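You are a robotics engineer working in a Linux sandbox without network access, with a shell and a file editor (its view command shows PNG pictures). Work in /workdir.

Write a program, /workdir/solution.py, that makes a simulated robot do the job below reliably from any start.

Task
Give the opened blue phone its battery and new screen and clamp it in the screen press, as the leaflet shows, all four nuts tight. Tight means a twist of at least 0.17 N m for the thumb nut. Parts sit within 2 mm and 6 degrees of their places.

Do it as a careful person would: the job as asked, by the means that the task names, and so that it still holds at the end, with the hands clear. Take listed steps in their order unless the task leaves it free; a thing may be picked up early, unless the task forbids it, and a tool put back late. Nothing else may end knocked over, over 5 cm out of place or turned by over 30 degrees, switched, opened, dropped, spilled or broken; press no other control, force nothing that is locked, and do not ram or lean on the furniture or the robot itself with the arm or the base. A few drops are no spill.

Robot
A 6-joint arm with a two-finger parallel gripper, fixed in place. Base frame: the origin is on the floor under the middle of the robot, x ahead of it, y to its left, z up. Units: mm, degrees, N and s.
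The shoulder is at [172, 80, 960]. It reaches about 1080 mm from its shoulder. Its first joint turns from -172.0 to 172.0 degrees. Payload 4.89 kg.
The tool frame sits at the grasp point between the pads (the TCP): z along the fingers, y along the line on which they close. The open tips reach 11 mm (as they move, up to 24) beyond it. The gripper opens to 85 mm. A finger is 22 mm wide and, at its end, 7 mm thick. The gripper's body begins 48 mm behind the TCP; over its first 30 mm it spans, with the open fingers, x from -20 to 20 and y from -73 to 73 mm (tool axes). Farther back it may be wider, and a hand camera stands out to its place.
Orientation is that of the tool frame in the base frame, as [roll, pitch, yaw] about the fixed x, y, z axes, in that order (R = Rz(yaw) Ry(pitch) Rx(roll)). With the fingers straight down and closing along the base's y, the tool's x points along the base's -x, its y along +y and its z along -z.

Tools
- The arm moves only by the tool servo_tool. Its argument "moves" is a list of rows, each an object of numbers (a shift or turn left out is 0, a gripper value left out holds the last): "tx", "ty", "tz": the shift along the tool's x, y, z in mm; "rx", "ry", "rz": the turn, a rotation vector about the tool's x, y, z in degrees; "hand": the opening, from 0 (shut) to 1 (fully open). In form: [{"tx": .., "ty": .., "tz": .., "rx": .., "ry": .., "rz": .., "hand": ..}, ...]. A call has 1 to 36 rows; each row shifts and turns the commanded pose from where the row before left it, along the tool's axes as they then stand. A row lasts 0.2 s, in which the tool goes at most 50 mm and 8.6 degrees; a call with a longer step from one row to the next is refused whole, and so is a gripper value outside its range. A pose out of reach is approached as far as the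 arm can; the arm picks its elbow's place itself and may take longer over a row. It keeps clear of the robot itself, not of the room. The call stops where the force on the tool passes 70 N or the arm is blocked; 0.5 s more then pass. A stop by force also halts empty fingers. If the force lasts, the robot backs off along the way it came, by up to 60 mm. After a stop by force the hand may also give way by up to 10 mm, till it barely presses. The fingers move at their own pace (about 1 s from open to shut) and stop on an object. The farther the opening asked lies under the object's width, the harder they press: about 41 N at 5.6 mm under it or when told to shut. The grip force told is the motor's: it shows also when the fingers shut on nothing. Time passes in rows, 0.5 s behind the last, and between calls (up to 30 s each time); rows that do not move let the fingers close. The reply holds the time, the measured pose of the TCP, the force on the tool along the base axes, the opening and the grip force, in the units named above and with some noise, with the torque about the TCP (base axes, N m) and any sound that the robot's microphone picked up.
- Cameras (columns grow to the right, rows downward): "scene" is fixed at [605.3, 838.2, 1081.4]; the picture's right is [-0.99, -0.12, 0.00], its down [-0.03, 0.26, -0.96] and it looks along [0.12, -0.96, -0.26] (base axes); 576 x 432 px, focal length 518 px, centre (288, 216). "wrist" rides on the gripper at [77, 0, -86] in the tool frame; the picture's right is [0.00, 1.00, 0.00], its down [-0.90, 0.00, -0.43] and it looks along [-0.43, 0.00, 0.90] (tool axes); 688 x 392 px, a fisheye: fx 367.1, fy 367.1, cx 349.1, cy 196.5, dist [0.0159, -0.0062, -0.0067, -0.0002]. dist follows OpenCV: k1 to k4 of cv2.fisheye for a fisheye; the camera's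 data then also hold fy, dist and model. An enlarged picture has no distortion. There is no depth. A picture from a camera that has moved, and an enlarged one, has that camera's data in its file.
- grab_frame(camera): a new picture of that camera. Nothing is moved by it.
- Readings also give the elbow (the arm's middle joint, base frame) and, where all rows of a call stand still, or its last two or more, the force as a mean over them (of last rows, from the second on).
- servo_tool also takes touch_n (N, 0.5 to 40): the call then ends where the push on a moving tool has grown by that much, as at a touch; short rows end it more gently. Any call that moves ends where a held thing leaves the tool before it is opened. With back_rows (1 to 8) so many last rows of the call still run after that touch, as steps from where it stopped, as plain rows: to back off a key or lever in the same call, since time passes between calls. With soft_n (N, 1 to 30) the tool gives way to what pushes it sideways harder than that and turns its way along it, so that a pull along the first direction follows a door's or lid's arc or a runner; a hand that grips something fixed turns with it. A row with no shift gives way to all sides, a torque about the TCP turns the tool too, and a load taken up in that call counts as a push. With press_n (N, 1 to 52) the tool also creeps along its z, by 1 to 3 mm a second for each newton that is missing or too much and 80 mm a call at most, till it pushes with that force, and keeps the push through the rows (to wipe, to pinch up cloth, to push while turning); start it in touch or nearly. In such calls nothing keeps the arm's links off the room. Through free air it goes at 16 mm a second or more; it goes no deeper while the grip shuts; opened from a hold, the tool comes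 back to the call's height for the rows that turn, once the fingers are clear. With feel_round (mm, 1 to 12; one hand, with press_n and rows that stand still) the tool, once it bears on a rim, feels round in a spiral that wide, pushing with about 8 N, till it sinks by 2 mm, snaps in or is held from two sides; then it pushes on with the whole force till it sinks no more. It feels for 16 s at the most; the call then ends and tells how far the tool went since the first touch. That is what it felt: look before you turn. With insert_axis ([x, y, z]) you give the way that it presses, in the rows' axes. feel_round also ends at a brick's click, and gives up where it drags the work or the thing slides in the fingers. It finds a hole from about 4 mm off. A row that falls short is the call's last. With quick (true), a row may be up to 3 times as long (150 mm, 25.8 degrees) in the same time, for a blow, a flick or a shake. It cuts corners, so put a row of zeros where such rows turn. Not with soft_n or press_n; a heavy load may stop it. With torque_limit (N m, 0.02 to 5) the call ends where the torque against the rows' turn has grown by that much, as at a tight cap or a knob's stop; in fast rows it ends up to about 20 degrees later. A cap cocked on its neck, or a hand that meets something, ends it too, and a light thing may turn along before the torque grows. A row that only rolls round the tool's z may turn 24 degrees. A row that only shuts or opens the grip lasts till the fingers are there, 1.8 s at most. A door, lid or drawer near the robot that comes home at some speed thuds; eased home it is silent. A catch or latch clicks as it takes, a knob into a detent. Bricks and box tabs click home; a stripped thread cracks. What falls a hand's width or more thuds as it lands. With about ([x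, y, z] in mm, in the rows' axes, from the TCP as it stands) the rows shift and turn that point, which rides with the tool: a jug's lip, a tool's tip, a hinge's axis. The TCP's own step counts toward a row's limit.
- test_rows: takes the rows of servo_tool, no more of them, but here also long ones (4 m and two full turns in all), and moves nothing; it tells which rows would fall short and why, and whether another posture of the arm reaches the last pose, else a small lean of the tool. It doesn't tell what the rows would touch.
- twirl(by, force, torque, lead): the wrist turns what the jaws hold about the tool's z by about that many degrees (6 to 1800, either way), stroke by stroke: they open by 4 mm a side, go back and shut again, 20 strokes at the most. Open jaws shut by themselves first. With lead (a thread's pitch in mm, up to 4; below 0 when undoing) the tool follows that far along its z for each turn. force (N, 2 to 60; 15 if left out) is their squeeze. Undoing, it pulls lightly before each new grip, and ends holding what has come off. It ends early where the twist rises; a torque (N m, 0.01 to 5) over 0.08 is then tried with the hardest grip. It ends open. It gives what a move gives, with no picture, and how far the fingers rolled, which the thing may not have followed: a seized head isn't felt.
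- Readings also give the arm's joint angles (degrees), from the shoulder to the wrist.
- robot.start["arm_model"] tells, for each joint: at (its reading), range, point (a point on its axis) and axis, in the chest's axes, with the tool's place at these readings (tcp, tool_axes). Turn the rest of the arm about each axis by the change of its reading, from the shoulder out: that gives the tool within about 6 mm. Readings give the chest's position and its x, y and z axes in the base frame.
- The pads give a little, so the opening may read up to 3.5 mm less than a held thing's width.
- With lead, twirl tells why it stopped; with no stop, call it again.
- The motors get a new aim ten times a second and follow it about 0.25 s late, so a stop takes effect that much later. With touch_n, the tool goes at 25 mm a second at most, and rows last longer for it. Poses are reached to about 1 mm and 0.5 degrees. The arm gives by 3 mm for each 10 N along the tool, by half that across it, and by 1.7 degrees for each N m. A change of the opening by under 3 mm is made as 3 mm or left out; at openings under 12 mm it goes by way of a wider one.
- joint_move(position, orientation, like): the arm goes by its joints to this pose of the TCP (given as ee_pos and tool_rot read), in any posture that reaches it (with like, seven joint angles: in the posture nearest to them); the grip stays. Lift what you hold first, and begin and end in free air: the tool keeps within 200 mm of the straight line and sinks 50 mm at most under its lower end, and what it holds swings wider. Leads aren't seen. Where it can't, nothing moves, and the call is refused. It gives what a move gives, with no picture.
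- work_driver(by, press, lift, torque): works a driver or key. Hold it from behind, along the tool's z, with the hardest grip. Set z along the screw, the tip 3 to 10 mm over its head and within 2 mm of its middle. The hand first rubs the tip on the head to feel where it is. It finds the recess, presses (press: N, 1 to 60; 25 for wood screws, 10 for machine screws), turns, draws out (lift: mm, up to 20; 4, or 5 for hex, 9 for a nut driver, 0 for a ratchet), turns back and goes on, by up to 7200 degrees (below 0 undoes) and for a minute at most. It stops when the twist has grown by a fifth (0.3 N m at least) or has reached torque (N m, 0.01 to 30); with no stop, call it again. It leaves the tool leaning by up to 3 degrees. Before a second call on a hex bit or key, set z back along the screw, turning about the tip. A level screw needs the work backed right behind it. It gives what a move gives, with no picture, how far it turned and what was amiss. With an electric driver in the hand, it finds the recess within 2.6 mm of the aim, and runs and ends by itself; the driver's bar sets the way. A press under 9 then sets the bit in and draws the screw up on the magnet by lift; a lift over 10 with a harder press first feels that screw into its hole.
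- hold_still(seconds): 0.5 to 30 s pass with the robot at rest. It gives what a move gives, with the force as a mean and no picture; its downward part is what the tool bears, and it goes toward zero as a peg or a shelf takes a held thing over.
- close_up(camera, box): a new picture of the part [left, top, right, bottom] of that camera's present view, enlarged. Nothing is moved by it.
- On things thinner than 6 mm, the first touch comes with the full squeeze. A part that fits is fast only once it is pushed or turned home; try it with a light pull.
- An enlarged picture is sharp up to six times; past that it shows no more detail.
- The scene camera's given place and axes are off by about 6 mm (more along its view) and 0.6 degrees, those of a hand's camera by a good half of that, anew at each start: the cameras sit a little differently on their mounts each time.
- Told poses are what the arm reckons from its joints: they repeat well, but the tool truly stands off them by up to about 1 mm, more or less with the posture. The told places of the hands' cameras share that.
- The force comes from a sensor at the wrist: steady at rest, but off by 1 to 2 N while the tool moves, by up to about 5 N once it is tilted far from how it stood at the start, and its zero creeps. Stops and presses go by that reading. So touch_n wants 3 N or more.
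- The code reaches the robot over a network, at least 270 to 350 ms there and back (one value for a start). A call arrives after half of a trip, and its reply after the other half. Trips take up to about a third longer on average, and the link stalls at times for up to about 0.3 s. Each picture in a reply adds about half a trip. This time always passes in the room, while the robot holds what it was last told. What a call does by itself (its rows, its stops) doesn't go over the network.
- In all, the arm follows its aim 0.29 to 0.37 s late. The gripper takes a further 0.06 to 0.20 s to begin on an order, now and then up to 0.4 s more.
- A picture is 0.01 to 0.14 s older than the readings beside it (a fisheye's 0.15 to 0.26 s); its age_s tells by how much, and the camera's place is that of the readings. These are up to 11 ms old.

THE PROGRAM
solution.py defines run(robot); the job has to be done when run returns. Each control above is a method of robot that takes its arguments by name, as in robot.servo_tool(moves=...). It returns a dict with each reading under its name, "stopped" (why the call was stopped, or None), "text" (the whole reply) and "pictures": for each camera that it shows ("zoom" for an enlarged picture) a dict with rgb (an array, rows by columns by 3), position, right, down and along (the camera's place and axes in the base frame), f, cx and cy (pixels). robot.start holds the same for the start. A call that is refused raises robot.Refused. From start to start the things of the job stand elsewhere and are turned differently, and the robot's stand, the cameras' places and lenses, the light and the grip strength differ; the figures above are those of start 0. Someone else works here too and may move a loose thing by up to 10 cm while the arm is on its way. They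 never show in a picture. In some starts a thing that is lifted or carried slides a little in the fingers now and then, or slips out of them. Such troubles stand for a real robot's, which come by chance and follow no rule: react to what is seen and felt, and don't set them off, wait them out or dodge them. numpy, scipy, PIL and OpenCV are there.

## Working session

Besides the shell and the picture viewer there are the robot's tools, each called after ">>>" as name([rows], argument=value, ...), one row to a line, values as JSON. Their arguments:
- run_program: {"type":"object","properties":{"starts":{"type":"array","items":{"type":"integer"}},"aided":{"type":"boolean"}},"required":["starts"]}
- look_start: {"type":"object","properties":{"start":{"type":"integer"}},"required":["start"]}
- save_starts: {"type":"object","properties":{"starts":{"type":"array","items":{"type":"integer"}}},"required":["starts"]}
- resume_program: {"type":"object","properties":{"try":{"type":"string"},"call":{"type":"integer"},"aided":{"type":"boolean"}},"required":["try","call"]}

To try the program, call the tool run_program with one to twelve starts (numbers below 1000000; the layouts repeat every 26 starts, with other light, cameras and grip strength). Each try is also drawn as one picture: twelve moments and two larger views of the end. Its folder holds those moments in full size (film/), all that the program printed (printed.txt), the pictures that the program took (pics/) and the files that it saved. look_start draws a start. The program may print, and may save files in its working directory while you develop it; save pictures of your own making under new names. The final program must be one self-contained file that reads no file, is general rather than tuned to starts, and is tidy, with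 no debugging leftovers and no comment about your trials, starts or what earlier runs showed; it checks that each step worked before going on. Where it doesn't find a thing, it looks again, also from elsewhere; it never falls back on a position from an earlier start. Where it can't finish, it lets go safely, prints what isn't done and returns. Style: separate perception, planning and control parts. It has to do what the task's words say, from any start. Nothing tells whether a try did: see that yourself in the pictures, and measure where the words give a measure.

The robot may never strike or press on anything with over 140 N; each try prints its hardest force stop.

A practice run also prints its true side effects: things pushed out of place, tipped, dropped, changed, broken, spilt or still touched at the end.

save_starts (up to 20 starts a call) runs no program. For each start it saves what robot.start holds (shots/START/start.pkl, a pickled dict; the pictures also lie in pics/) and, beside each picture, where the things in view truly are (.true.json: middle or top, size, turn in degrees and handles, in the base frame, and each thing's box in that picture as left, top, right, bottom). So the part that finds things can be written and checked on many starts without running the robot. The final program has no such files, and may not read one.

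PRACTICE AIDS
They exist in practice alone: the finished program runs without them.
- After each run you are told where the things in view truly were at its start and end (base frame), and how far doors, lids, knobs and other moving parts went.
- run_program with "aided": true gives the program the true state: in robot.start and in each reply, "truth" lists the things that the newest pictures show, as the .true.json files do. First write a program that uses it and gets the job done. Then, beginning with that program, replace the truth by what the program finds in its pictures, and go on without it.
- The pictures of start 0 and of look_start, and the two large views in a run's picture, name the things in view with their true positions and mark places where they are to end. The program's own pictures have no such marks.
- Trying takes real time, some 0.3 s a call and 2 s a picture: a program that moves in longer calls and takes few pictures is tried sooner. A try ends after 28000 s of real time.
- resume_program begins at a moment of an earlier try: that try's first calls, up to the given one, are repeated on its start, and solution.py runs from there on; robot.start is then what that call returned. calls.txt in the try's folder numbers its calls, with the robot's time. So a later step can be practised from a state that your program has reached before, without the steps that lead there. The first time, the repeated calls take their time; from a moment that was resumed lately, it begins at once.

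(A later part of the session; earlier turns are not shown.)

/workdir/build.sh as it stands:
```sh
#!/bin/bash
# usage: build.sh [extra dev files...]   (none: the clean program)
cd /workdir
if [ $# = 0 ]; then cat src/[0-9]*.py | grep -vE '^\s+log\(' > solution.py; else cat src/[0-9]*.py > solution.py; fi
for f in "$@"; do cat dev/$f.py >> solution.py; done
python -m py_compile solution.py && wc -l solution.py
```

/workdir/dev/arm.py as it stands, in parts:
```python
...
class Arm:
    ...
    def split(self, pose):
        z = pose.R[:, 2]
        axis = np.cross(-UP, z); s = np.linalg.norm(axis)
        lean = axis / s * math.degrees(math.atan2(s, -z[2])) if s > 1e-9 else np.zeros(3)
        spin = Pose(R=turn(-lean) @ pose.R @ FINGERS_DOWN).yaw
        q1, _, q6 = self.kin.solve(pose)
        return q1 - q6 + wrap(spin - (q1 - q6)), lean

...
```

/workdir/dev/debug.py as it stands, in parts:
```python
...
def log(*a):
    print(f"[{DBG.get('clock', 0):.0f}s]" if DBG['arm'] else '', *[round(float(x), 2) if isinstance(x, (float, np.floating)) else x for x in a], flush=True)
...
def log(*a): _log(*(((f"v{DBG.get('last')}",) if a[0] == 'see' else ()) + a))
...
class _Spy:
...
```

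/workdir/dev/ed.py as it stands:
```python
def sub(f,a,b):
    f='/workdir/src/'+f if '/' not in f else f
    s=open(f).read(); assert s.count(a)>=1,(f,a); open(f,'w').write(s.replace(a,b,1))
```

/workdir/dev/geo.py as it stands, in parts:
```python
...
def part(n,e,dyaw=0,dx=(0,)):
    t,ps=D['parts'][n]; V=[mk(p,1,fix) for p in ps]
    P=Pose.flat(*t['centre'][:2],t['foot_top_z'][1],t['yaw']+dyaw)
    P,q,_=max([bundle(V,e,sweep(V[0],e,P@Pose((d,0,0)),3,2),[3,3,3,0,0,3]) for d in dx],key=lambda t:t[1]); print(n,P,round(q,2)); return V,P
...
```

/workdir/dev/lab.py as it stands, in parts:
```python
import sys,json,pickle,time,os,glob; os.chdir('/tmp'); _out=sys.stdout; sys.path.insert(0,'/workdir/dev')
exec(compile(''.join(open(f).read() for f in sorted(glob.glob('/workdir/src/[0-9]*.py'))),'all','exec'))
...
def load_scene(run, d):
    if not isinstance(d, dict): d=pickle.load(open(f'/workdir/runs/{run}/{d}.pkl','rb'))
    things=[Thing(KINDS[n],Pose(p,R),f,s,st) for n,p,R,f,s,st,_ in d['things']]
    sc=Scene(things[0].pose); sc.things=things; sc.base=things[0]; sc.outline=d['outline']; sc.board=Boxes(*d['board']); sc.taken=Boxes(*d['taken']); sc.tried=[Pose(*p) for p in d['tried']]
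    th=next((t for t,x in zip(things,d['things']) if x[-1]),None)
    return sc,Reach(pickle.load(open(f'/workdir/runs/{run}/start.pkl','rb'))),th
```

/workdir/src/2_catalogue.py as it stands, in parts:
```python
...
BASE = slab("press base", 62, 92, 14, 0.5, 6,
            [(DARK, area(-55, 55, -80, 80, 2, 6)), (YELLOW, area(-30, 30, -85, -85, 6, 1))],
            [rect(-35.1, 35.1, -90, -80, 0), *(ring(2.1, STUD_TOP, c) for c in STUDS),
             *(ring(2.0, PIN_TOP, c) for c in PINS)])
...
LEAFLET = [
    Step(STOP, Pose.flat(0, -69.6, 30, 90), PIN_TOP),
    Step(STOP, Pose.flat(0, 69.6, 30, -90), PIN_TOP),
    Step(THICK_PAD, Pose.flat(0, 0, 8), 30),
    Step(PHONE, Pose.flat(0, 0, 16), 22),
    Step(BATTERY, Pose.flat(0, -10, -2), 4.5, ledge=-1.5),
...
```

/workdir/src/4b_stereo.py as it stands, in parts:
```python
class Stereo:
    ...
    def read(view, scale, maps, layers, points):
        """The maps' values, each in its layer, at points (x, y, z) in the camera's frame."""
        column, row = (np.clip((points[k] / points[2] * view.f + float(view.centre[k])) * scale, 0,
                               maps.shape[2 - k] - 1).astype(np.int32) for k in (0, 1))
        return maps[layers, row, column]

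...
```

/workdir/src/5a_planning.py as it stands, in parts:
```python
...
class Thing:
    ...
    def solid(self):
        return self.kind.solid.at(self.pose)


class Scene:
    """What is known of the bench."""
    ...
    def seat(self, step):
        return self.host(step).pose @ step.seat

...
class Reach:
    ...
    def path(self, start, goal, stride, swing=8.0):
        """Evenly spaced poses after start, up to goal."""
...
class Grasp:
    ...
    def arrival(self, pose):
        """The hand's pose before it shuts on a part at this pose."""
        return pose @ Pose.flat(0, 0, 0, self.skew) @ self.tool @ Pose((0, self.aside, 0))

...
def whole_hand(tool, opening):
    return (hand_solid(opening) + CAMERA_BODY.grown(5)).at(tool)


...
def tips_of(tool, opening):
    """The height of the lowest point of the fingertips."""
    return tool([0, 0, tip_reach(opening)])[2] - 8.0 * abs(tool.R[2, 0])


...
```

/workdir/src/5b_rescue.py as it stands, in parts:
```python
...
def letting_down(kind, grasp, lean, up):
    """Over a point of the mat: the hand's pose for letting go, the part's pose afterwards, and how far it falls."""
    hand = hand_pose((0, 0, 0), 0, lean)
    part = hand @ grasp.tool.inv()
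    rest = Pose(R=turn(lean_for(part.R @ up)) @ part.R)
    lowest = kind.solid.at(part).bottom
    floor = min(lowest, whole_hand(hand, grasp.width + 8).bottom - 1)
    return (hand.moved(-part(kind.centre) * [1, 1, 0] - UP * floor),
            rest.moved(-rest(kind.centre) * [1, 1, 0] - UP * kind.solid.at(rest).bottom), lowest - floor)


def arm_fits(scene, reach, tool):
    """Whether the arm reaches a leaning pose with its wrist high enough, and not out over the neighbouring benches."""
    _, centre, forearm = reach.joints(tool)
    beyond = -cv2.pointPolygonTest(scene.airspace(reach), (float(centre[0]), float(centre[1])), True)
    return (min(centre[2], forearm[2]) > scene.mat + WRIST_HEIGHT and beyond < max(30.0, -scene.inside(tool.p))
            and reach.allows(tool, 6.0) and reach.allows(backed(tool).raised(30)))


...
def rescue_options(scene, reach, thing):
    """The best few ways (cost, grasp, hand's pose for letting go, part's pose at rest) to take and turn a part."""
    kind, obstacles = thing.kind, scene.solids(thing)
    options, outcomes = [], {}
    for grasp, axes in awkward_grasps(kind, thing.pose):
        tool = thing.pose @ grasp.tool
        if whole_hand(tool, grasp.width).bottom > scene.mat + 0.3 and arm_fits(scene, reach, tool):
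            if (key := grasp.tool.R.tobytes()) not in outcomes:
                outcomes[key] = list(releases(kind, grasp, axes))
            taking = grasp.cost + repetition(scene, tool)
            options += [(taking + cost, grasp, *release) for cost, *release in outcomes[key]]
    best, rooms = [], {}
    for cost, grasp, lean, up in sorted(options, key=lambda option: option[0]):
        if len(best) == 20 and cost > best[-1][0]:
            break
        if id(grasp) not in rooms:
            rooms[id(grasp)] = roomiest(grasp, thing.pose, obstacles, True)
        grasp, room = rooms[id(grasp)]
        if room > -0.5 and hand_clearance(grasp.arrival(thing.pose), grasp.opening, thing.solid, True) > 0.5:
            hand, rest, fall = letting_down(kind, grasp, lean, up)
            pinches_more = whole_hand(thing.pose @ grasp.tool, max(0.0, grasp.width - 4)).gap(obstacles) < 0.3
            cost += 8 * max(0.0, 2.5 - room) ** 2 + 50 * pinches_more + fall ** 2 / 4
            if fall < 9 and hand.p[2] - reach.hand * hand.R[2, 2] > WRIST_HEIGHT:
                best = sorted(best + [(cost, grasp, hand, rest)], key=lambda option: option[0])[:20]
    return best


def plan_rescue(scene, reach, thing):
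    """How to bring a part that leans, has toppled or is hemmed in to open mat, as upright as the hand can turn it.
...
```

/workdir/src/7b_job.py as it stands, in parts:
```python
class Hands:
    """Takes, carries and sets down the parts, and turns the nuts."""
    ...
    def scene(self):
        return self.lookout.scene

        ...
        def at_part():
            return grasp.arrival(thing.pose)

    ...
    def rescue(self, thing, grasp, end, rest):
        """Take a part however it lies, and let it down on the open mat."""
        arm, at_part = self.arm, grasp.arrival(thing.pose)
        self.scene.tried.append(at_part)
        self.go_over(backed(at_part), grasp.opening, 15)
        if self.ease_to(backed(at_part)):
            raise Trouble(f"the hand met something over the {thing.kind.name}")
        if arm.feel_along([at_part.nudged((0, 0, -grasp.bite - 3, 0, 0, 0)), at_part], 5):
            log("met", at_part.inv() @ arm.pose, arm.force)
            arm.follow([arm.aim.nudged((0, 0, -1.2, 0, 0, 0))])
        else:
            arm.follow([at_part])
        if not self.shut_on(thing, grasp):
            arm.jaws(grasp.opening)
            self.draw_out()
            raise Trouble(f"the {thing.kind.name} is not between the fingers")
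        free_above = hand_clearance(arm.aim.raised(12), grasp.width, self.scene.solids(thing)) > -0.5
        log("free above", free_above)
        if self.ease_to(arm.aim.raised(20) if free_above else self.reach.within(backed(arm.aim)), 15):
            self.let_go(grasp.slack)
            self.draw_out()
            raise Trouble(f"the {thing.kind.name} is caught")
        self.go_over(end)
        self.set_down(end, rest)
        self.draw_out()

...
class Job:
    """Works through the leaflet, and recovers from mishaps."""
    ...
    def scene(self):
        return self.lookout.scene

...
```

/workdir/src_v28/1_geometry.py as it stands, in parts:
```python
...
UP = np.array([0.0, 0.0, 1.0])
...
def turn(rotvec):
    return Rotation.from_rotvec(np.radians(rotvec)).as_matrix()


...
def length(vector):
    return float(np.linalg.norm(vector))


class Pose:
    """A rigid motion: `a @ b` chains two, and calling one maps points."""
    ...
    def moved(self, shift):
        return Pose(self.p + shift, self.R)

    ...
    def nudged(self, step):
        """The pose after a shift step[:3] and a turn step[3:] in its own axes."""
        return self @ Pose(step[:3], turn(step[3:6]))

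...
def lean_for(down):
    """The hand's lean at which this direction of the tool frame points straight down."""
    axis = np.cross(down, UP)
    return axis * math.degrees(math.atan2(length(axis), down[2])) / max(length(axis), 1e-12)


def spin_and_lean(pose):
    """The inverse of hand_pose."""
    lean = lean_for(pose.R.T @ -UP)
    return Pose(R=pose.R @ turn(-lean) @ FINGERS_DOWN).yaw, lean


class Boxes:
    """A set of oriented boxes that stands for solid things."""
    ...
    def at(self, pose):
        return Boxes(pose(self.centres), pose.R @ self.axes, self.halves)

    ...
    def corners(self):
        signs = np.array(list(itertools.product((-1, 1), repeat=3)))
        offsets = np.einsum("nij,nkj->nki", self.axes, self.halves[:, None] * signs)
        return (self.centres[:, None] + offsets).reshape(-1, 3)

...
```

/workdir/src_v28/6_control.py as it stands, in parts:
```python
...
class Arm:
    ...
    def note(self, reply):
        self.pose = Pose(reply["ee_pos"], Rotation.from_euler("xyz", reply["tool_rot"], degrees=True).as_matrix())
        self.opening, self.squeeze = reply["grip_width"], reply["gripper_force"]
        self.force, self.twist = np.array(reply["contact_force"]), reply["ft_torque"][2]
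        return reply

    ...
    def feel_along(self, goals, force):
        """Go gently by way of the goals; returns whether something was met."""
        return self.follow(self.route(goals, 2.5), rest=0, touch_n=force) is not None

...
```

```bash
cd /workdir && grep -nE "plan (rescue|drag|shove)|best|set down" runs/026_start14/log.txt | awk -F'[][]' '{t=$2+0; if (t>900&&t<1100) print}' | cut -c1-260; grep -nE "plan (rescue|drag|shove)|best|set down" runs/026_start6/log.txt | awk -F'[][]' '{t=$2+0; if (t>990&&t<1130) print}' | cut -c1-260;  grep -nE "plan (rescue|drag|shove)|best|set down" runs/031_start70/log.txt | awk -F'[][]' '{t=$2+0; if (t>680&&t<1100) print}' | cut -c1-260; grep -nE "plan (rescue|drag|shove)|best|set down" runs/026_start9/log.txt | awk -F'[][]' '{t=$2+0; if (t>700&&t<900) print}' | cut -c1-260
```

```text
128:[935s]   views 90-92 best 1.07 at [838.62 -42.94 744.29] 180 truth ([838.0, -44.0, 746.0], 180, 'err 1')
131:[956s]   views 93-95 best 1.03 at [838.39 -43.45 744.37] 180 truth ([838.0, -44.0, 746.0], 180, 'err 1')
133:[956s] plan rescue opened phone w 58.0 bite 5.5 slack 4 (-0.10629033491685831, array([  0.25, -40.  ,   0.  ])) (-90.00000000000001, array([ 0., 59., -0.])) <839.84 -9.45 749.80 r -0.0 -0.0 yaw 180.00> 0
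136:[997s] set down <0.18 -0.04 -0.24 r -0.3 -0.3 yaw -0.05> [1.8 1.6 2.1]
138:[1021s]   views 96-98 best 1.14 at [838.93 -51.44 779.2 ] 34 truth ([839.0, -52.0, 779.0], 34, 'err 1')
140:[1021s] plan rescue opened phone w 58.0 bite 10 slack 8 (90.40021627819587, array([ 0.29, 32.  , -0.  ])) (0.0, array([ 0.  , -1.66,  0.  ])) <859.89 3.10 749.80 r -0.0 0.0 yaw -90.00> 0
143:[1060s] set down <-1.32 0.30 -0.99 r -0.0 0.1 yaw -0.30> [0.7 0.5 1.1]
145:[1079s]   views 99-101 best 1.00 at [860.37   3.7  745.95] 0 truth ([860.0, 3.0, 746.0], 0, 'err 1')
144:[999s]   views 107-112 best 0.80 at [836.45 -92.3  773.92] 91 truth ([836.0, -92.0, 774.0], 90, 'err 1')
147:[1020s]   views 113-115 best 0.76 at [836.67 -92.13 774.26] 91 truth ([836.0, -92.0, 774.0], 90, 'err 1')
149:[1020s] plan rescue flat battery w 66.0 bite 5.5 slack 6 (-64.00422673934062, array([-0.1,  8. ,  0. ])) (0.0, array([  0., -38.,   0.])) <939.70 26.61 746.39 r 0.0 0.0 yaw 0.00> 0
151:[1050s] set down <7.72 -0.41 8.88 r 0.0 -0.1 yaw 0.16> [-0.4  3.1  2.6]
153:[1071s]   views 116-118 best 1.05 at [942.51  26.45 744.36] 180 truth ([943.0, 26.0, 744.0], 180, 'err 1')
155:[1071s] plan rescue flat battery w 36.0 bite 2.8 slack 8 (-90.43289594947893, array([ -0.14, -40.  ,   0.  ])) (-90.00000000000001, array([ 0., 59., -0.])) <937.73 64.71 746.39 r -0.0 -0.0 yaw 180.00> 0
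158:[1102s] set down <-0.13 -0.03 0.39 r 0.1 -0.1 yaw -0.10> [-1.   3.   2.6]
160:[1124s]   views 119-121 best 1.11 at [937.28  34.52 744.49] 0 truth ([937.0, 34.0, 744.0], 0, 'err 1')
119:[691s]   views 81-83 best 1.13 at [901.81 -16.61 745.21] 179 truth ([902.0, -17.0, 746.0], 180, 'err 0')
127:[717s]   views 86-88 best 1.16 at [901.6  -16.93 744.82] 180 truth ([902.0, -17.0, 746.0], 180, 'err 0')
129:[717s] plan drag opened phone [<901.60 -16.92 772.52 r 23.5 178.5 yaw 165.00>, <911.95 21.71 772.52 r 23.5 178.5 yaw 165.00>]
133:[796s]   views 94-96 best 1.09 at [910.79   9.51 744.9 ] 180 truth ([911.0, 10.0, 746.0], 180, 'err 1')
136:[816s]   views 97-99 best 1.02 at [910.83   9.56 744.8 ] 180 truth ([911.0, 10.0, 746.0], 180, 'err 0')
138:[816s] plan rescue opened phone w 58.0 bite 5.5 slack 8 (1.986056285775099, array([  0.09, -40.  ,   0.  ])) (-90.00000000000001, array([ 0., 59., -0.])) <938.57 48.27 750.37 r 0.0 -0.0 yaw -0.00> 0
142:[854s] set down <-0.95 0.13 1.06 r -0.0 0.2 yaw 0.20> [1.8 0.1 3.4]
144:[878s]   views 100-102 best 1.05 at [937.45   3.63 754.27] 7 truth ([938.0, 4.0, 754.0], 7, 'err 1')
146:[878s] plan rescue opened phone w 58.0 bite 10 slack 8 (88.90149280592817, array([ 0.39,  0.  , -0.  ])) (0.0, array([ 0.  , -7.14,  0.  ])) <939.69 19.00 750.37 r 0.0 0.0 yaw -90.00> 0
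153:[963s]   views 108-110 best 1.01 at [937.48  -1.18 754.48] 7 truth ([938.0, -1.0, 754.0], 7, 'err 1')
161:[990s]   views 113-115 best 1.11 at [937.65  -1.36 754.51] 7 truth ([938.0, -1.0, 754.0], 7, 'err 0')
163:[990s] plan rescue opened phone w 58.0 bite 10 slack 8 (-91.07352363106932, array([-0.25, -0.  ,  0.  ])) (0.0, array([ 0.  ,  7.44, -0.  ])) <919.13 36.18 750.37 r 0.0 -0.0 yaw 90.00> 0
175:[1078s]   views 123-125 best 1.02 at [940.38  18.75 746.52] 0 truth ([941.0, 19.0, 746.0], 0, 'err 1')
112:[723s]   views 81-83 best 1.17 at [857.47  12.55 754.17] 162 truth ([857.0, 13.0, 755.0], 162, 'err 1')
115:[745s]   views 84-86 best 1.11 at [857.74  13.01 753.9 ] 162 truth ([857.0, 13.0, 755.0], 162, 'err 1')
117:[745s] plan rescue opened phone w 58.0 bite 2.8 slack 6 (0.9724270610399246, array([17.68, -0.  ,  0.  ])) (0.0, array([ 0.  ,  0.16, -0.  ])) <857.03 68.81 741.19 r -127.3 -127.3 yaw 90.00> 180
120:[780s] set down <0.19 -0.11 0.05 r -0.0 0.1 yaw 0.10> [-0.4  0.5  1.9]
122:[798s]   views 87-89 best 1.08 at [857.08  69.46 745.4 ] 180 truth ([857.0, 69.0, 746.0], 180, 'err 0')
124:[798s] plan rescue opened phone w 58.0 bite 5.5 slack 8 (0.6529138722024094, array([  0.33, -40.  ,   0.  ])) (89.99999999999999, array([ 0., 59., -0.])) <855.65 83.36 750.69 r -0.0 0.0 yaw -0.00> 0
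127:[838s] set down <-0.68 -0.75 0.20 r -0.1 0.1 yaw -0.05> [-2.4 -5.6  1.2]
129:[857s]   views 90-92 best 1.02 at [858.47 119.93 746.84] 0 truth ([858.0, 120.0, 746.0], 0, 'err 0')
```

```bash
cd /workdir && python - <<'E'
import sys; sys.path.insert(0,'/workdir/dev')
from ed import sub
sub('5b_rescue.py','''        if whole_hand(tool, grasp.width).bottom > scene.mat + 0.3 and arm_fits(scene, reach, tool):
''','''        rounding = 2.0 * abs(tool.R[2, 0]) * kind.thin      # of the fingertips' corners, which a thin part calls for
        if whole_hand(tool, grasp.width).bottom + rounding > scene.mat + 0.3 and arm_fits(scene, reach, tool):
''')
sub('7b_job.py','''        if arm.feel_along([at_part.nudged((0, 0, -grasp.bite - 3, 0, 0, 0)), at_part], 5):
''','''        sounding = thing.solid.corners()[:, 2].max() < self.scene.mat + 5       # a thin part flat on the mat
        if arm.feel_along([at_part.nudged((0, 0, depth, 0, 0, 0)) for depth in (-grasp.bite - 3, 4 * sounding)], 5):
''')
E
cat > dev/mkresume.py <<'E'
# usage: mkresume.py RUN planNNN  -> dev/resume.py (overrides get_ready with the saved scene)
import sys,pickle,base64
run,name=sys.argv[1:3]
d=pickle.load(open(f'/workdir/runs/{run}/{name}.pkl','rb')); d=d.get('scene',d)
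v=pickle.load(open(f'/workdir/runs/{run}/v{int(name[-3:]):03d}.pkl','rb'))
open('/workdir/dev/resume.py','w').write(f'''
import base64
def _ready(self):
    d, mount = pickle.loads(base64.b64decode({base64.b64encode(pickle.dumps((d,v['mount'])))!r}))
    K = {{k.name: k for k in [BASE] + [s.kind for s in LEAFLET]}}
    things = [Thing(K[n], Pose(p, R), f, s, st) for n, p, R, f, s, st, _ in d['things']]
    sc = Scene(things[0].pose); sc.things = things; sc.base = things[0]; sc.outline = d['outline']; sc.board = Boxes(*d['board']); sc.taken = Boxes(*d['taken'])
    self.lookout.scene = sc; self.lookout.eye.mount = Pose(*mount); self.last_seen = sc.base.pose.p
    for step in LEAFLET:
        c = [t for t in sc.fitted if t.kind is step.kind and t not in self.done.values()]
        c = [t for t in c if length(t.pose.p - sc.seat(step).p) < 6]
        if c: self.done[step] = c[0]
    del LEAFLET[len(self.done) + MORE:]
Job.get_ready = _ready
Hands.tighten = lambda self: [1]
MORE = 1
''')
E
cat > /tmp/t.py <<'E'
exec(open('/workdir/dev/lab.py').read())
for run,name in (('031_start46','plan145'),('031_start46','plan156'),('031_start46','plan159'),('031_start46','plan162'),('031_start46','plan199'),('026_start6','plan118')):
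    sc,reach,th=load_scene(run,name); w=plan_rescue(sc,reach,th)
    if not w: print(run,name,None); continue
    g,end,rest=w; a=g.arrival(th.pose)
    print(run,name,g.width,g.bite,g.slack,g.tool.p,spin_and_lean(a),spin_and_lean(end),rest.tilt,'tips',tips_of(a,g.width)-sc.mat,'end z',end.p[2]-sc.mat)
E
python /tmp/t.py; grep -nE " 12(6[89]|7[01])\.[0-9] s" runs/031_start46/calls.txt; grep -n "def __init__" -A8 src/6_control.py | sed -n 12,20p
```

```text
031_start46 plan145 None
031_start46 plan156 54.0 2 4 [  0.   -53.82 -21.85] (4.939188365189717, array([  0.24, -40.  ,   0.  ])) (-90.00000000000001, array([ 0., 59., -0.])) 0.0 tips 1.6791176723679655 end z 108.4593552235815
031_start46 plan159 54.0 2.8 8 [  0.   -11.61 -21.27] (-0.10455384405388678, array([  0.24, -40.  ,   0.  ])) (-90.00000000000001, array([ 0., 59., -0.])) 0.0 tips 1.1762047057153495 end z 66.85588604462873
031_start46 plan162 54.0 2.8 8 [  0.     4.13 -21.16] (-0.12546704643664, array([  0.21, -40.  ,   0.  ])) (-90.00000000000001, array([ 0., 59., -0.])) 0.0 tips 1.0963547467184753 end z 51.330638952443564
031_start46 plan199 54.0 2 8 [  0.    38.1  -21.73] (10.198093456009833, array([  0.24, -40.  ,   0.  ])) (-90.00000000000001, array([ 0., 59., -0.])) 0.0 tips 1.428257170704569 end z 92.93258368385386
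026_start6 plan118 36.0 4 8 [  0.    13.18 -23.87] (-90.43289594947893, array([ -0.14, -40.  ,   0.  ])) (-90.00000000000001, array([ 0., 59., -0.])) 0.0 tips 1.016690649830366 end z 42.52998134561358
484:484 1270.5 s servo_tool
485:485 1270.8 s close_up
114-        self.arm = arm
115-        self.lens = arm.robot.start["pictures"]["wrist"]
116-        told = arm.pose.inv() @ Pose(self.lens["position"], self.axes(self.lens))
117-        self.told_turn, self.mount = told.R, told
118-
119-    @staticmethod
120-    def axes(picture):
121-        return Rotation.from_matrix(np.column_stack([picture[k] for k in ("right", "down", "along")])).as_matrix()
```

```bash
cd /workdir && python dev/mkresume.py 031_start46 plan159 && ./build.sh debug resume
```

```text
2394 solution.py
```

>>> resume_program(try="031_start46", call=485, aided=true)

```text
start 46: the program ran to its end; ended at 1271 s after 0 calls; force stops 0; side effects: none; picture: runs/032_start46/film.png
truly, at the start (base frame, mm): press base middle [809.0, -109.0, 775.0], turned -84.0 degrees; end stop middle [713.0, -403.0, 757.0], turned 76.0 degrees; end stop middle [634.0, -364.0, 757.0], turned 72.0 degrees; thick pad middle [848.0, 22.0, 746.0], turned -88.0 degrees; top pad middle [604.0, -96.0, 746.0], turned -58.0 degrees; opened phone middle [817.0, 104.0, 746.0], turned -96.0 degrees; flat battery middle [642.0, 188.0, 756.0], turned -95.0 degrees; new screen middle [634.0, 102.0, 755.0], turned -95.0 degrees; press plate middle [880.0, 218.0, 746.0], turned -65.0 degrees; clamp bar middle [858.0, -374.0, 747.0], turned -83.0 degrees; clamp bar middle [684.0, -252.0, 747.0], turned 3.0 degrees; thumb nut middle [654.0, 11.0, 749.0], turned -21.0 degrees; thumb nut middle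 [761.0, -325.0, 749.0], turned 108.0 degrees; thumb nut middle [594.0, -252.0, 749.0], turned -127.0 degrees; thumb nut middle [940.0, -328.0, 749.0], turned 157.0 degrees; zoom lens middle [640.0, -604.0, 789.0], turned -90.0 degrees
truly, at the end (base frame, mm): press base middle [809.0, -109.0, 775.0], turned -84.0 degrees; end stop middle [874.0, -102.0, 771.0], turned -84.0 degrees; end stop middle [745.0, -116.0, 771.0], turned 96.0 degrees; thick pad middle [809.0, -109.0, 760.0], turned -84.0 degrees; top pad middle [604.0, -96.0, 746.0], turned -58.0 degrees; opened phone middle [809.0, -109.0, 768.0], turned -84.0 degrees; flat battery middle [799.0, -110.0, 768.0], turned -85.0 degrees; new screen middle [820.0, 29.0, 743.0], turned -90.0 degrees; press plate middle [880.0, 218.0, 746.0], turned -65.0 degrees; clamp bar middle [858.0, -374.0, 747.0], turned -83.0 degrees; clamp bar middle [684.0, -252.0, 747.0], turned 3.0 degrees; thumb nut middle [654.0, 11.0, 749.0], turned -21.0 degrees; thumb nut middle [761.0, -325.0, 749.0], turned 117.0 degrees; thumb nut middle [594.0, -252.0, 749.0], turned -127.0 degrees; thumb nut middle [940.0, -328.0, 749.0], turned 157.0 degrees; parts board middle [638.0, 140.0, 748.0], turned -95.0 degrees
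CRASH init__
    self.arm, self.reach, self.eye = arm, arm.reach, Eye(arm)
                                                     ~~~^^^^^
  File "solution.py", line 1527, in __init__
    self.lens = arm.robot.start["pictures"]["wrist"]
                ~~~~~~~~~~~~~~~~~~~~~~~~~~~^^^^^^^^^
KeyError: 'wrist'
```

```bash
cd /workdir && python - <<'E'
s=open('dev/mkresume.py').read()
s=s.replace("open('/workdir/dev/resume.py','w')","""st=pickle.load(open(f'/workdir/runs/{run}/start.pkl','rb')); st['pictures']={'wrist':dict(st['pictures']['wrist'],rgb=st['pictures']['wrist']['rgb'].shape)}; st.pop('truth',None)
open('/workdir/dev/resume.py','w')""")
s=s.replace("def _ready(self):","""_START = pickle.loads(base64.b64decode({base64.b64encode(pickle.dumps(st))!r}))
_START['pictures']['wrist']['rgb'] = np.zeros(_START['pictures']['wrist']['rgb'], np.uint8)
_Spy.start = _START
def _ready(self):
    self.arm.note(self.arm.robot._r.start); self.arm.aim = self.arm.pose""")
open('dev/mkresume.py','w').write(s)
E
python dev/mkresume.py 031_start46 plan159 && ./build.sh debug resume
```

```text
2398 solution.py
```

>>> resume_program(try="031_start46", call=485, aided=true)

```text
start 46: the program ran to its end; ended at 1457 s after 76 calls; force stops 0; side effects: none; picture: runs/033_start46/film.png
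truly, at the start (base frame, mm): press base middle [809.0, -109.0, 775.0], turned -84.0 degrees; end stop middle [713.0, -403.0, 757.0], turned 76.0 degrees; end stop middle [634.0, -364.0, 757.0], turned 72.0 degrees; thick pad middle [848.0, 22.0, 746.0], turned -88.0 degrees; top pad middle [604.0, -96.0, 746.0], turned -58.0 degrees; opened phone middle [817.0, 104.0, 746.0], turned -96.0 degrees; flat battery middle [642.0, 188.0, 756.0], turned -95.0 degrees; new screen middle [634.0, 102.0, 755.0], turned -95.0 degrees; press plate middle [880.0, 218.0, 746.0], turned -65.0 degrees; clamp bar middle [858.0, -374.0, 747.0], turned -83.0 degrees; clamp bar middle [684.0, -252.0, 747.0], turned 3.0 degrees; thumb nut middle [654.0, 11.0, 749.0], turned -21.0 degrees; thumb nut middle [761.0, -325.0, 749.0], turned 108.0 degrees; thumb nut middle [594.0, -252.0, 749.0], turned -127.0 degrees; thumb nut middle [940.0, -328.0, 749.0], turned 157.0 degrees; zoom lens middle [640.0, -604.0, 789.0], turned -90.0 degrees
truly, at the end (base frame, mm): press base middle [809.0, -109.0, 775.0], turned -84.0 degrees; end stop middle [874.0, -102.0, 771.0], turned -84.0 degrees; end stop middle [745.0, -116.0, 771.0], turned 96.0 degrees; thick pad middle [809.0, -109.0, 760.0], turned -84.0 degrees; top pad middle [604.0, -96.0, 746.0], turned -58.0 degrees; opened phone middle [809.0, -109.0, 768.0], turned -84.0 degrees; new screen middle [809.0, -109.0, 772.0], turned -84.0 degrees; press plate middle [880.0, 218.0, 746.0], turned -65.0 degrees; clamp bar middle [858.0, -374.0, 747.0], turned -83.0 degrees; clamp bar middle [684.0, -252.0, 747.0], turned 3.0 degrees; thumb nut middle [654.0, 11.0, 749.0], turned -21.0 degrees; thumb nut middle [761.0, -325.0, 749.0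], turned 117.0 degrees; thumb nut middle [594.0, -252.0, 749.0], turned -127.0 degrees; thumb nut middle [940.0, -328.0, 749.0], turned 157.0 degrees; leaflet middle [1088.0, -77.0, 875.0], turned -89.0 degrees; parts board middle [638.0, 140.0, 748.0], turned -95.0 degrees
```

```bash
cd /workdir && cut -c1-230 runs/033_start46/log.txt | head -70
```

```text
[1271s]   ! 1.75 times; it has an f, cx and cy of its own
[1288s] located new screen [820.07  28.56 763.23] 35 [(0.98, <820.44 28.32 743.45 r 127.3 126.9 yaw 89.81>, 180), (0.98, <820.44 28.32 743.45 r 127.0 -127.4 yaw -90.19>, 180)]
[1288s]   views 1-3 best 1.10 at [820.44  28.32 744.6 ] 180 truth ([820.0, 29.0, 743.0], 180, 'err 1')
[1288s]   planned 3 True 0.3
[1288s] plan rescue new screen w 54.0 bite 2 slack 8 (-0.1072054351165981, array([  0.24, -40.  ,   0.  ])) (-90.00000000000001, array([ 0., 59., -0.])) <798.89 40.45 745.73 r 0.0 -0.0 yaw -0.00> 0
[1304s]   ! stopped in row 14: the force on the tool changed by as much as was asked; the commanded pose now lies on the row's line, as far along as the tool got
[1304s] met <-0.29 -0.35 1.26 r 0.3 0.0 yaw 0.15> [-1.5 -0.5  1.7]
[1307s] gripped 53.7 20.7 [-0.8  0.9  4.5]
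[1307s] free above True
[1322s]   ! stopped in row 6: the force on the tool changed by as much as was asked; the commanded pose now lies on the row's line, as far along as the tool got
[1322s] set down <-0.16 -0.29 0.07 r -0.2 0.1 yaw 0.00> [ 1.4  0.9 -0.1]
[1346s] located new screen [798.89  40.45 763.23] 35 [(1.08, <800.00 1.78 753.55 r -1.5 10.8 yaw 174.97>, 7), (0.94, <799.99 1.79 753.53 r -7.1 -1.0 yaw -5.03>, 7)]
[1346s]   views 4-6 best 1.20 at [800.01   1.64 752.41] 7 truth ([800.0, 2.0, 751.0], 7, 'err 0')
[1346s]   planned 6 True 0.94
[1346s] plan rescue new screen w 54.0 bite 5.5 slack 8 (-95.0268169516919, array([-1.32, -0.  ,  0.  ])) (0.0, array([ 0.  ,  7.02, -0.  ])) <799.22 33.92 745.73 r -0.0 0.0 yaw -90.00> 0
[1363s] gripped 53.7 20.5 [-0.5  0.3  0.8]
[1363s] free above True
[1377s]   ! stopped in row 7: the force on the tool changed by as much as was asked; the commanded pose now lies on the row's line, as far along as the tool got
[1377s] set down <0.25 -0.12 -1.50 r 0.1 0.2 yaw -0.20> [ 0.1 -0.2  0.7]
[1395s] located new screen [799.22  33.92 763.23] 35 [(1.06, <798.81 33.60 745.73 r 0.0 0.0 yaw -89.69>, 0), (1.06, <798.81 33.60 745.73 r 0.0 0.0 yaw -89.69>, 0)]
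[1395s]   views 7-9 best 1.18 at [798.81  33.6  744.58] 0 truth ([798.0, 34.0, 743.0], 0, 'err 1')
[1395s] plan fit new screen (89.99999999999999, array([0., 0., 0.])) [ 0.    0.   17.96] 8 0
[1408s] v10 see new screen <799.10 33.50 745.55 r 0.0 0.0 yaw -89.67> 0.96 <0.10 0.28 -0.18 r 0.0 0.0 yaw 0.02>
[1411s]   ! stopped in row 8: the force on the tool changed by as much as was asked; the commanded pose now lies on the row's line, as far along as the tool got
[1411s] met -1.81
[1416s] gripped 53.7 20.4 [-1.6  0.2  4.2]
[1419s] v11 see new screen <808.47 -109.78 826.12 r -0.0 -0.2 yaw -83.98> 0.93 <0.06 -0.67 -0.23 r -0.0 -0.0 yaw 0.14>
[1419s] v11 see press base <809.44 -109.10 757.27 r 0.0 0.0 yaw -84.06> 0.97 <-0.23 0.04 0.03 r 0.0 0.0 yaw -0.00>
[1422s] v12 see new screen <809.95 -109.49 793.86 r -0.0 -0.2 yaw -83.99> 0.95 <0.01 0.09 -0.05 r 0.0 0.0 yaw 0.01>
[1422s] v12 see press base <809.60 -109.32 757.32 r 0.0 0.0 yaw -84.06> 0.96 <0.23 0.13 0.06 r 0.0 0.0 yaw -0.00>
[1424s] v13 see new screen <809.47 -109.98 780.00 r -0.0 -0.2 yaw -84.01> 0.96 <0.01 0.11 -0.06 r -0.0 -0.0 yaw -0.00>
[1424s] v13 see press base <809.54 -109.18 757.39 r 0.0 0.0 yaw -84.08> 0.95 <-0.14 -0.04 0.06 r 0.0 0.0 yaw -0.02>
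[1451s] v14 see press base <809.48 -109.06 757.41 r 0.0 0.0 yaw -84.07> 0.94 <-0.12 -0.05 0.03 r 0.0 0.0 yaw 0.01>
[1451s] v14 see new screen <809.72 -109.67 774.07 r 0.2 -0.3 yaw -84.26> 0.91 <0.27 0.33 -0.34 r 0.3 -0.1 yaw -0.06>
[1451s] placed new screen <0.27 0.33 -0.34 r 0.3 -0.1 yaw -0.06> 0.91
[1451s] v14 see new screen <809.63 -109.68 774.41 r 0.0 0.0 yaw -84.26> 0.9 <0.28 0.23 0.00 r 0.0 0.0 yaw -0.05>
The phone is clamped in the press.
[1457s] END real 175.21 cpu 13.52 at 05:49:26
```

```bash
cd /workdir && python - <<'E'
import sys; sys.path.insert(0,'/workdir/dev')
from ed import sub
sub('5b_rescue.py','''    rest = Pose(R=turn(lean_for(part.R @ up)) @ part.R)
    lowest = kind.solid.at(part).bottom
    floor = min(lowest, whole_hand(hand, grasp.width + 8).bottom - 1)
    return (hand.moved(-part(kind.centre) * [1, 1, 0] - UP * floor),
            rest.moved(-rest(kind.centre) * [1, 1, 0] - UP * kind.solid.at(rest).bottom), lowest - floor)
''','''    corners = kind.solid.at(part).corners()
    lowest = corners[:, 2].min()
    pivot = corners[corners[:, 2] < lowest + 1].mean(0)
    rest = Pose(pivot, turn(lean_for(part.R @ up))) @ part.moved(-pivot)
    floor = min(lowest, whole_hand(hand, grasp.width + 8).bottom - 1)
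    centring = -rest(kind.centre) * [1, 1, 0]
    return hand.moved(centring - UP * floor), rest.moved(centring - UP * kind.solid.at(rest).bottom), lowest - floor
''')
E
python /tmp/t.py; python - <<'E'
import glob,re
for f in sorted(glob.glob('/workdir/runs/031_start*/log.txt')):
    L=open(f).read().split('\n'); seq=[]; cur=[]
    for l in L:
        m=re.search(r'plan (fit|park|rescue|drag|shove|hook)',l)
        if m: cur.append(m[1][0].upper() if m[1]!='hook' else 'H')
        if 'INJECT' in l: cur.append('!')
        elif 'TROUBLE' in l and 'slipped' not in l: cur.append('?')
        m=re.search(r'placed ([a-z ]+) <',l)
        if m and cur and cur[-1] in 'F':
            if len(cur)>6: seq.append(m[1]+':'+''.join(cur))
            cur=[]
    print(f.split('/')[-2],seq)
E
```

```text
031_start46 plan145 None
031_start46 plan156 54.0 2 4 [  0.   -53.82 -21.85] (4.939188365189717, array([  0.24, -40.  ,   0.  ])) (-90.00000000000001, array([ 0., 59., -0.])) 0.0 tips 1.6791176723679655 end z 108.4593552235815
031_start46 plan159 54.0 2.8 8 [  0.   -11.61 -21.27] (-0.10455384405388678, array([  0.24, -40.  ,   0.  ])) (-59.999999999999986, array([ 0., 59., -0.])) 0.0 tips 1.1762047057153495 end z 66.85588604462873
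031_start46 plan162 54.0 2.8 8 [  0.     4.13 -21.16] (-0.12546704643664, array([  0.21, -40.  ,   0.  ])) (89.99999999999999, array([ 0., 59., -0.])) 0.0 tips 1.0963547467184753 end z 51.330638952443564
031_start46 plan199 54.0 2 8 [  0.    38.1  -21.73] (10.198093456009833, array([  0.24, -40.  ,   0.  ])) (-90.00000000000001, array([ 0., 59., -0.])) 0.0 tips 1.428257170704569 end z 92.93258368385386
026_start6 plan118 36.0 4 8 [  0.    13.18 -23.87] (-90.43289594947893, array([ -0.14, -40.  ,   0.  ])) (-90.00000000000001, array([ 0., 59., -0.])) 0.0 tips 1.016690649830366 end z 42.52998134561358
031_start27 ['end stop:F!RF!RF', 'end stop:F!RF!RF']
031_start30 ['top pad:F?F?PF!F', 'clamp bar:F!RF!RF', 'thumb nut:F!F!RF!RRF', 'thumb nut:F!F!RRF']
031_start35 []
031_start39 ['new screen:F?F?PF?F?PF!RF!F!SDF']
031_start42 ['clamp bar:P!RRRF!F?F', 'thumb nut:F!RRF!RF!F!RRF']
031_start45 ['end stop:PF!F!RF', 'thumb nut:F!F!F!F?F!F', 'thumb nut:F!F!RRF']
031_start46 ['thick pad:F!RP!PF']
031_start49 ['thumb nut:P!RF!RRF']
031_start51 ['end stop:F!RR!RFF', 'thick pad:F!DR?R?DF!F']
031_start64 ['end stop:F?P!P!F']
031_start66 []
031_start70 ['opened phone:F!F!DRRR!F']
```

```bash
cd /workdir && n=$(grep -n "plan fit new screen" runs/031_start39/log.txt | head -1 | cut -d: -f1); sed -n "$((n-22)),$((n+62))p" runs/031_start39/log.txt | cut -c1-210
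```

```text
[853s] located flat battery [ 803.5  -193.49  762.4 ] 35 [(0.98, <803.57 -193.62 776.41 r 0.0 0.0 yaw 84.22>, 0), (0.98, <803.57 -193.62 776.41 r 0.0 0.0 yaw 84.22>, 0)]
[853s]   views 98-100 best 1.10 at [ 803.57 -193.62  774.51] 0 truth ([804.0, -193.0, 774.0], 2, 'err 1')
[853s] plan fit flat battery (-89.99999999999999, array([0., 0., 0.])) [ 0.   -5.   20.23] 6 0
[864s] v101 see flat battery <803.48 -193.63 776.53 r 0.0 0.0 yaw 84.16> 0.93 <-0.01 0.08 0.12 r 0.0 0.0 yaw -0.06>
[873s] gripped 35.7 17.7 [-0.1 -0.2 -0.5]
[876s] v102 see flat battery <817.45 -221.01 823.84 r -0.5 -0.3 yaw 66.76> 0.92 <-0.17 0.13 0.02 r -0.4 -0.1 yaw -0.09>
[876s] v102 see press base <808.33 -216.01 756.42 r 0.0 0.0 yaw 66.68> 0.93 <-0.05 -0.41 -0.05 r 0.0 0.0 yaw -0.00>
[879s] v103 see flat battery <817.98 -220.49 781.53 r 0.1 0.2 yaw 66.74> 0.9 <-0.04 0.01 0.02 r -0.0 -0.0 yaw -0.01>
[879s] v103 see press base <808.11 -215.73 756.59 r 0.0 0.0 yaw 66.64> 0.93 <0.17 0.32 0.17 r 0.0 0.0 yaw -0.03>
[882s] v104 see flat battery <817.91 -220.01 777.84 r -0.1 0.0 yaw 66.73> 0.91 <-0.00 -0.02 0.01 r -0.2 -0.1 yaw -0.01>
[882s] v104 see press base <808.47 -215.90 756.68 r 0.0 0.0 yaw 66.65> 0.94 <-0.01 -0.39 0.08 r 0.0 0.0 yaw 0.00>
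[893s] v105 see press base <808.29 -215.88 756.58 r 0.0 0.0 yaw 66.65> 0.91 <-0.05 0.17 -0.10 r 0.0 0.0 yaw 0.01>
[893s] v105 see flat battery <818.22 -220.20 771.65 r 0.1 0.1 yaw 66.66> 0.96 <0.01 0.15 1.07 r 0.1 0.0 yaw -0.01>
[893s] placed flat battery <0.01 0.15 1.07 r 0.1 0.0 yaw -0.01> 0.96
[893s] v105 see flat battery <818.53 -220.35 770.58 r 0.0 0.0 yaw 66.70> 0.88 <-0.00 -0.19 0.00 r 0.0 0.0 yaw 0.03>
[896s] v106 see press base <808.10 -215.90 756.49 r 0.0 0.0 yaw 66.69> 0.9 <-0.10 0.17 -0.09 r 0.0 0.0 yaw 0.03>
[896s] v107 see press base <808.10 -215.87 756.49 r 0.0 0.0 yaw 66.68> 0.9 <0.03 0.00 0.00 r 0.0 0.0 yaw -0.00>
[896s] v107 see flat battery <818.08 -220.23 771.53 r 0.1 -0.0 yaw 66.66> 0.96 <-0.01 0.09 1.04 r 0.0 -0.1 yaw -0.04>
[896s] placed flat battery <-0.01 0.09 1.04 r 0.0 -0.1 yaw -0.04> 0.96
[896s] v107 see flat battery <818.43 -220.34 770.49 r 0.0 0.0 yaw 66.70> 0.89 <0.03 -0.27 0.00 r 0.0 0.0 yaw -0.00>
[901s] v108 see new screen <660.91 50.40 756.82 r -0.0 -0.0 yaw -95.32> 0.94 <-0.09 0.42 -0.08 r 0.0 0.0 yaw 0.00>
[901s] free <-0.03 0.02 0.03 r -0.1 -0.4 yaw 0.00> 0.95 0.43
[901s] plan fit new screen (-89.99999999999999, array([0., 0., 0.])) [ 0.    0.   17.96] 8 0
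[912s] v109 see new screen <660.97 50.22 756.76 r -0.0 -0.0 yaw -95.33> 0.91 <0.17 0.07 -0.06 r 0.0 0.0 yaw -0.01>
[923s] gripped 48.9 0.3 [-0.7 -0.1  6.9]
[923s] TROUBLE Trouble('the new screen is not between the fingers')
[948s] stock [('thumb nut', 0.96, array([ 601., -492.,  756.])), ('clamp bar', 0.95, array([ 663., -464.,  752.])), ('clamp bar', 0.93, array([ 875., -362.,  752.])), ('thumb nut', 0.88, array([ 819., -531.,  7
[967s] v115 see press base <808.15 -215.72 756.44 r 0.0 0.0 yaw 66.68> 0.9 <0.16 0.02 -0.05 r 0.0 0.0 yaw 0.00>
[967s] v116 see press base <808.18 -215.78 756.39 r 0.0 0.0 yaw 66.68> 0.91 <-0.05 -0.05 -0.05 r 0.0 0.0 yaw 0.00>
[967s] v116 see flat battery <818.16 -220.14 771.40 r 0.1 -0.0 yaw 66.67> 0.96 <-0.01 0.09 1.01 r 0.0 -0.1 yaw -0.03>
[967s] placed flat battery <-0.01 0.09 1.01 r 0.0 -0.1 yaw -0.03> 0.96
[967s] v116 see flat battery <818.51 -220.24 770.39 r 0.0 0.0 yaw 66.69> 0.89 <0.03 -0.27 0.00 r 0.0 0.0 yaw -0.01>
[971s] v117 see new screen <661.72 47.14 756.75 r -0.0 -0.0 yaw -96.30> 0.95 <0.06 0.56 -0.15 r 0.0 0.0 yaw 0.08>
[971s] free <-0.03 0.03 -0.01 r -0.1 -0.4 yaw 0.00> 0.95 0.52
[971s] plan fit new screen (-89.99999999999999, array([0., 0., 0.])) [ 0.    0.   17.96] 8 0
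[982s] v118 see new screen <661.81 47.19 756.67 r -0.0 -0.0 yaw -96.30> 0.91 <-0.06 0.09 -0.08 r 0.0 0.0 yaw -0.00>
[992s]   ! stopped in row 1: the held thing left the tool; the commanded pose is now the measured one
[992s] gripped 48.9 0.1 [0.4 0.8 0.4]
[992s] TROUBLE Trouble('the new screen is not between the fingers')
[1016s] stock [('clamp bar', 0.96, array([ 663., -463.,  752.])), ('clamp bar', 0.93, array([ 875., -362.,  752.])), ('thumb nut', 0.93, array([ 601., -491.,  756.])), ('thumb nut', 0.9, array([ 779., -396.,  7
[1037s] v124 see press base <808.20 -215.81 756.41 r 0.0 0.0 yaw 66.70> 0.91 <-0.02 -0.03 0.02 r 0.0 0.0 yaw 0.02>
[1037s] v125 see press base <808.17 -215.93 756.34 r 0.0 0.0 yaw 66.69> 0.9 <-0.12 -0.02 -0.07 r 0.0 0.0 yaw -0.01>
[1037s] v125 see flat battery <818.14 -220.27 771.34 r 0.1 -0.0 yaw 66.68> 0.96 <0.00 0.10 1.00 r 0.0 -0.1 yaw -0.03>
[1037s] placed flat battery <0.00 0.10 1.00 r 0.0 -0.1 yaw -0.03> 0.96
[1037s] v125 see flat battery <818.48 -220.38 770.34 r 0.0 0.0 yaw 66.71> 0.89 <0.04 -0.25 0.00 r 0.0 0.0 yaw -0.00>
[1054s] located new screen [661.15  56.91 762.4 ] 35 [(0.79, <661.79 57.03 756.54 r -0.0 -0.0 yaw -92.02>, 0), (0.79, <661.79 57.03 756.54 r -0.0 -0.0 yaw -92.02>, 0)]
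[1054s]   views 126-128 best 0.91 at [661.79  57.03 755.39] 0 truth ([662.0, 57.0, 755.0], 0, 'err 0')
[1054s] plan park new screen (89.99999999999999, array([0., 0., 0.])) [ 0.    0.   17.96] 8 0 <799.76 -14.06 744.90 r -0.0 -0.0 yaw -98.52>
[1066s] v129 see new screen <662.38 56.83 756.74 r -0.0 -0.0 yaw -92.01> 0.94 <0.18 0.60 0.20 r 0.0 0.0 yaw 0.01>
[1071s] gripped 53.7 17.7 [-0.7  0.6  0. ]
[1074s] v130 see new screen <799.56 -14.00 825.86 r -0.1 -0.2 yaw -98.46> 0.91 <-0.08 -0.03 -0.08 r 0.0 -0.1 yaw 0.02>
[1081s]   ! stopped in row 5: the force on the tool changed by as much as was asked; the commanded pose now lies on the row's line, as far along as the tool got
[1081s] set down <0.22 0.68 -0.16 r 0.1 -0.0 yaw -0.04> [0.1 0.2 0.5]
[1086s] v131 see new screen <799.11 -13.19 744.71 r -0.0 -0.0 yaw -98.51> 0.95 <-0.77 -0.78 -0.19 r 0.0 0.0 yaw 0.01>
[1086s] free <-0.04 0.03 -0.12 r 0.0 -0.4 yaw -0.01> 0.95 1.05
[1086s] plan fit new screen (-89.99999999999999, array([0., 0., 0.])) [ 0.    0.   17.96] 8 0
[1097s] v132 see new screen <799.17 -13.12 744.65 r -0.0 -0.0 yaw -98.51> 0.92 <-0.08 0.05 -0.06 r 0.0 0.0 yaw 0.00>
[1107s]   ! stopped in row 1: the held thing left the tool; the commanded pose is now the measured one
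[1107s] gripped 48.0 0.0 [-0.7 -0.8  1.5]
[1107s] TROUBLE Trouble('the new screen is not between the fingers')
[1132s] stock [('thumb nut', 0.97, array([ 601., -492.,  756.])), ('clamp bar', 0.96, array([ 663., -464.,  752.])), ('clamp bar', 0.94, array([ 875., -362.,  752.])), ('thumb nut', 0.87, array([ 778., -396.,  
[1152s] v138 see press base <808.16 -215.97 756.38 r 0.0 0.0 yaw 66.68> 0.91 <-0.05 -0.01 0.04 r 0.0 0.0 yaw -0.01>
[1152s] v139 see press base <808.07 -216.04 756.30 r 0.0 0.0 yaw 66.68> 0.9 <-0.10 0.06 -0.08 r 0.0 0.0 yaw -0.00>
[1152s] v139 see flat battery <818.05 -220.40 771.29 r 0.0 -0.0 yaw 66.65> 0.96 <0.00 0.09 0.98 r 0.0 -0.1 yaw -0.04>
[1152s] placed flat battery <0.00 0.09 0.98 r 0.0 -0.1 yaw -0.04> 0.96
[1152s] v139 see flat battery <818.38 -220.50 770.30 r 0.0 0.0 yaw 66.70> 0.89 <0.04 -0.26 0.00 r 0.0 0.0 yaw -0.00>
[1170s] located new screen [797.14  -7.31 762.4 ] 35 [(1.02, <799.17 -7.21 744.90 r -0.0 -0.0 yaw -98.06>, 0), (0.88, <799.13 -7.20 744.90 r 0.0 0.0 yaw 81.94>, 0)]
[1170s]   views 140-142 best 1.14 at [799.17  -7.21 743.75] 0 truth ([799.0, -7.0, 743.0], 0, 'err 0')
[1170s] plan fit new screen (-89.99999999999999, array([0., 0., 0.])) [ 0.    0.   17.96] 8 0
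[1181s] v143 see new screen <799.16 -7.29 744.73 r -0.0 -0.0 yaw -98.05> 0.92 <0.08 0.01 -0.17 r 0.0 0.0 yaw 0.01>
[1191s] gripped 49.2 0.1 [ 0.4 -0.2  4.7]
[1191s] TROUBLE Trouble('the new screen is not between the fingers')
[1216s] stock [('clamp bar', 0.96, array([ 663., -464.,  752.])), ('thumb nut', 0.95, array([ 601., -492.,  756.])), ('clamp bar', 0.93, array([ 875., -362.,  752.])), ('thumb nut', 0.83, array([ 779., -397.,  
[1247s] located new screen [799.17  -7.21 762.4 ] 110 [(0.98, <799.16 -7.03 744.90 r -0.0 -0.0 yaw -97.86>, 0), (0.97, <799.16 -7.03 744.90 r -0.0 -0.0 yaw -97.86>, 0)]
[1247s]   views 149-151 best 1.10 at [799.16  -7.03 743.75] 0 truth ([799.0, -7.0, 743.0], 0, 'err 0')
[1247s] stock [('new screen', 1.1, array([799.,  -7., 745.])), ('clamp bar', 0.96, array([ 663., -464.,  752.])), ('thumb nut', 0.95, array([ 601., -492.,  756.])), ('clamp bar', 0.93, array([ 875., -362.,  752
[1257s] v152 see press base <808.18 -215.82 756.38 r 0.0 0.0 yaw 66.68> 0.9 <0.25 -0.01 0.08 r 0.0 0.0 yaw 0.01>
[1257s] v153 see press base <808.17 -215.83 756.41 r 0.0 0.0 yaw 66.68> 0.91 <-0.01 0.00 0.03 r 0.0 0.0 yaw -0.00>
[1257s] v153 see flat battery <818.15 -220.18 771.46 r 0.0 -0.0 yaw 66.67> 0.95 <0.00 0.09 1.05 r 0.0 -0.1 yaw -0.04>
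[1257s] placed flat battery <0.00 0.09 1.05 r 0.0 -0.1 yaw -0.04> 0.95
[1257s] v153 see flat battery <818.50 -220.29 770.41 r 0.0 0.0 yaw 66.69> 0.88 <0.04 -0.27 0.00 r 0.0 0.0 yaw -0.01>
[1274s] located new screen [799.16  -7.03 762.4 ] 35 [(1.01, <799.15 -7.08 744.90 r -0.0 -0.0 yaw -97.87>, 0), (1.01, <799.15 -7.08 744.90 r -0.0 -0.0 yaw -97.87>, 0)]
[1274s]   views 154-156 best 1.13 at [799.15  -7.08 743.75] 0 truth ([799.0, -7.0, 743.0], 0, 'err 0')
[1274s] plan park new screen (89.99999999999999, array([0., 0., 0.])) [ 0.    0.   17.96] 8 0 <799.77 -13.55 744.90 r -0.0 -0.0 yaw -98.37>
[1287s] v157 see new screen <799.66 -7.22 744.90 r -0.0 -0.0 yaw -97.85> 0.96 <0.06 0.53 0.00 r 0.0 0.0 yaw 0.02>
```

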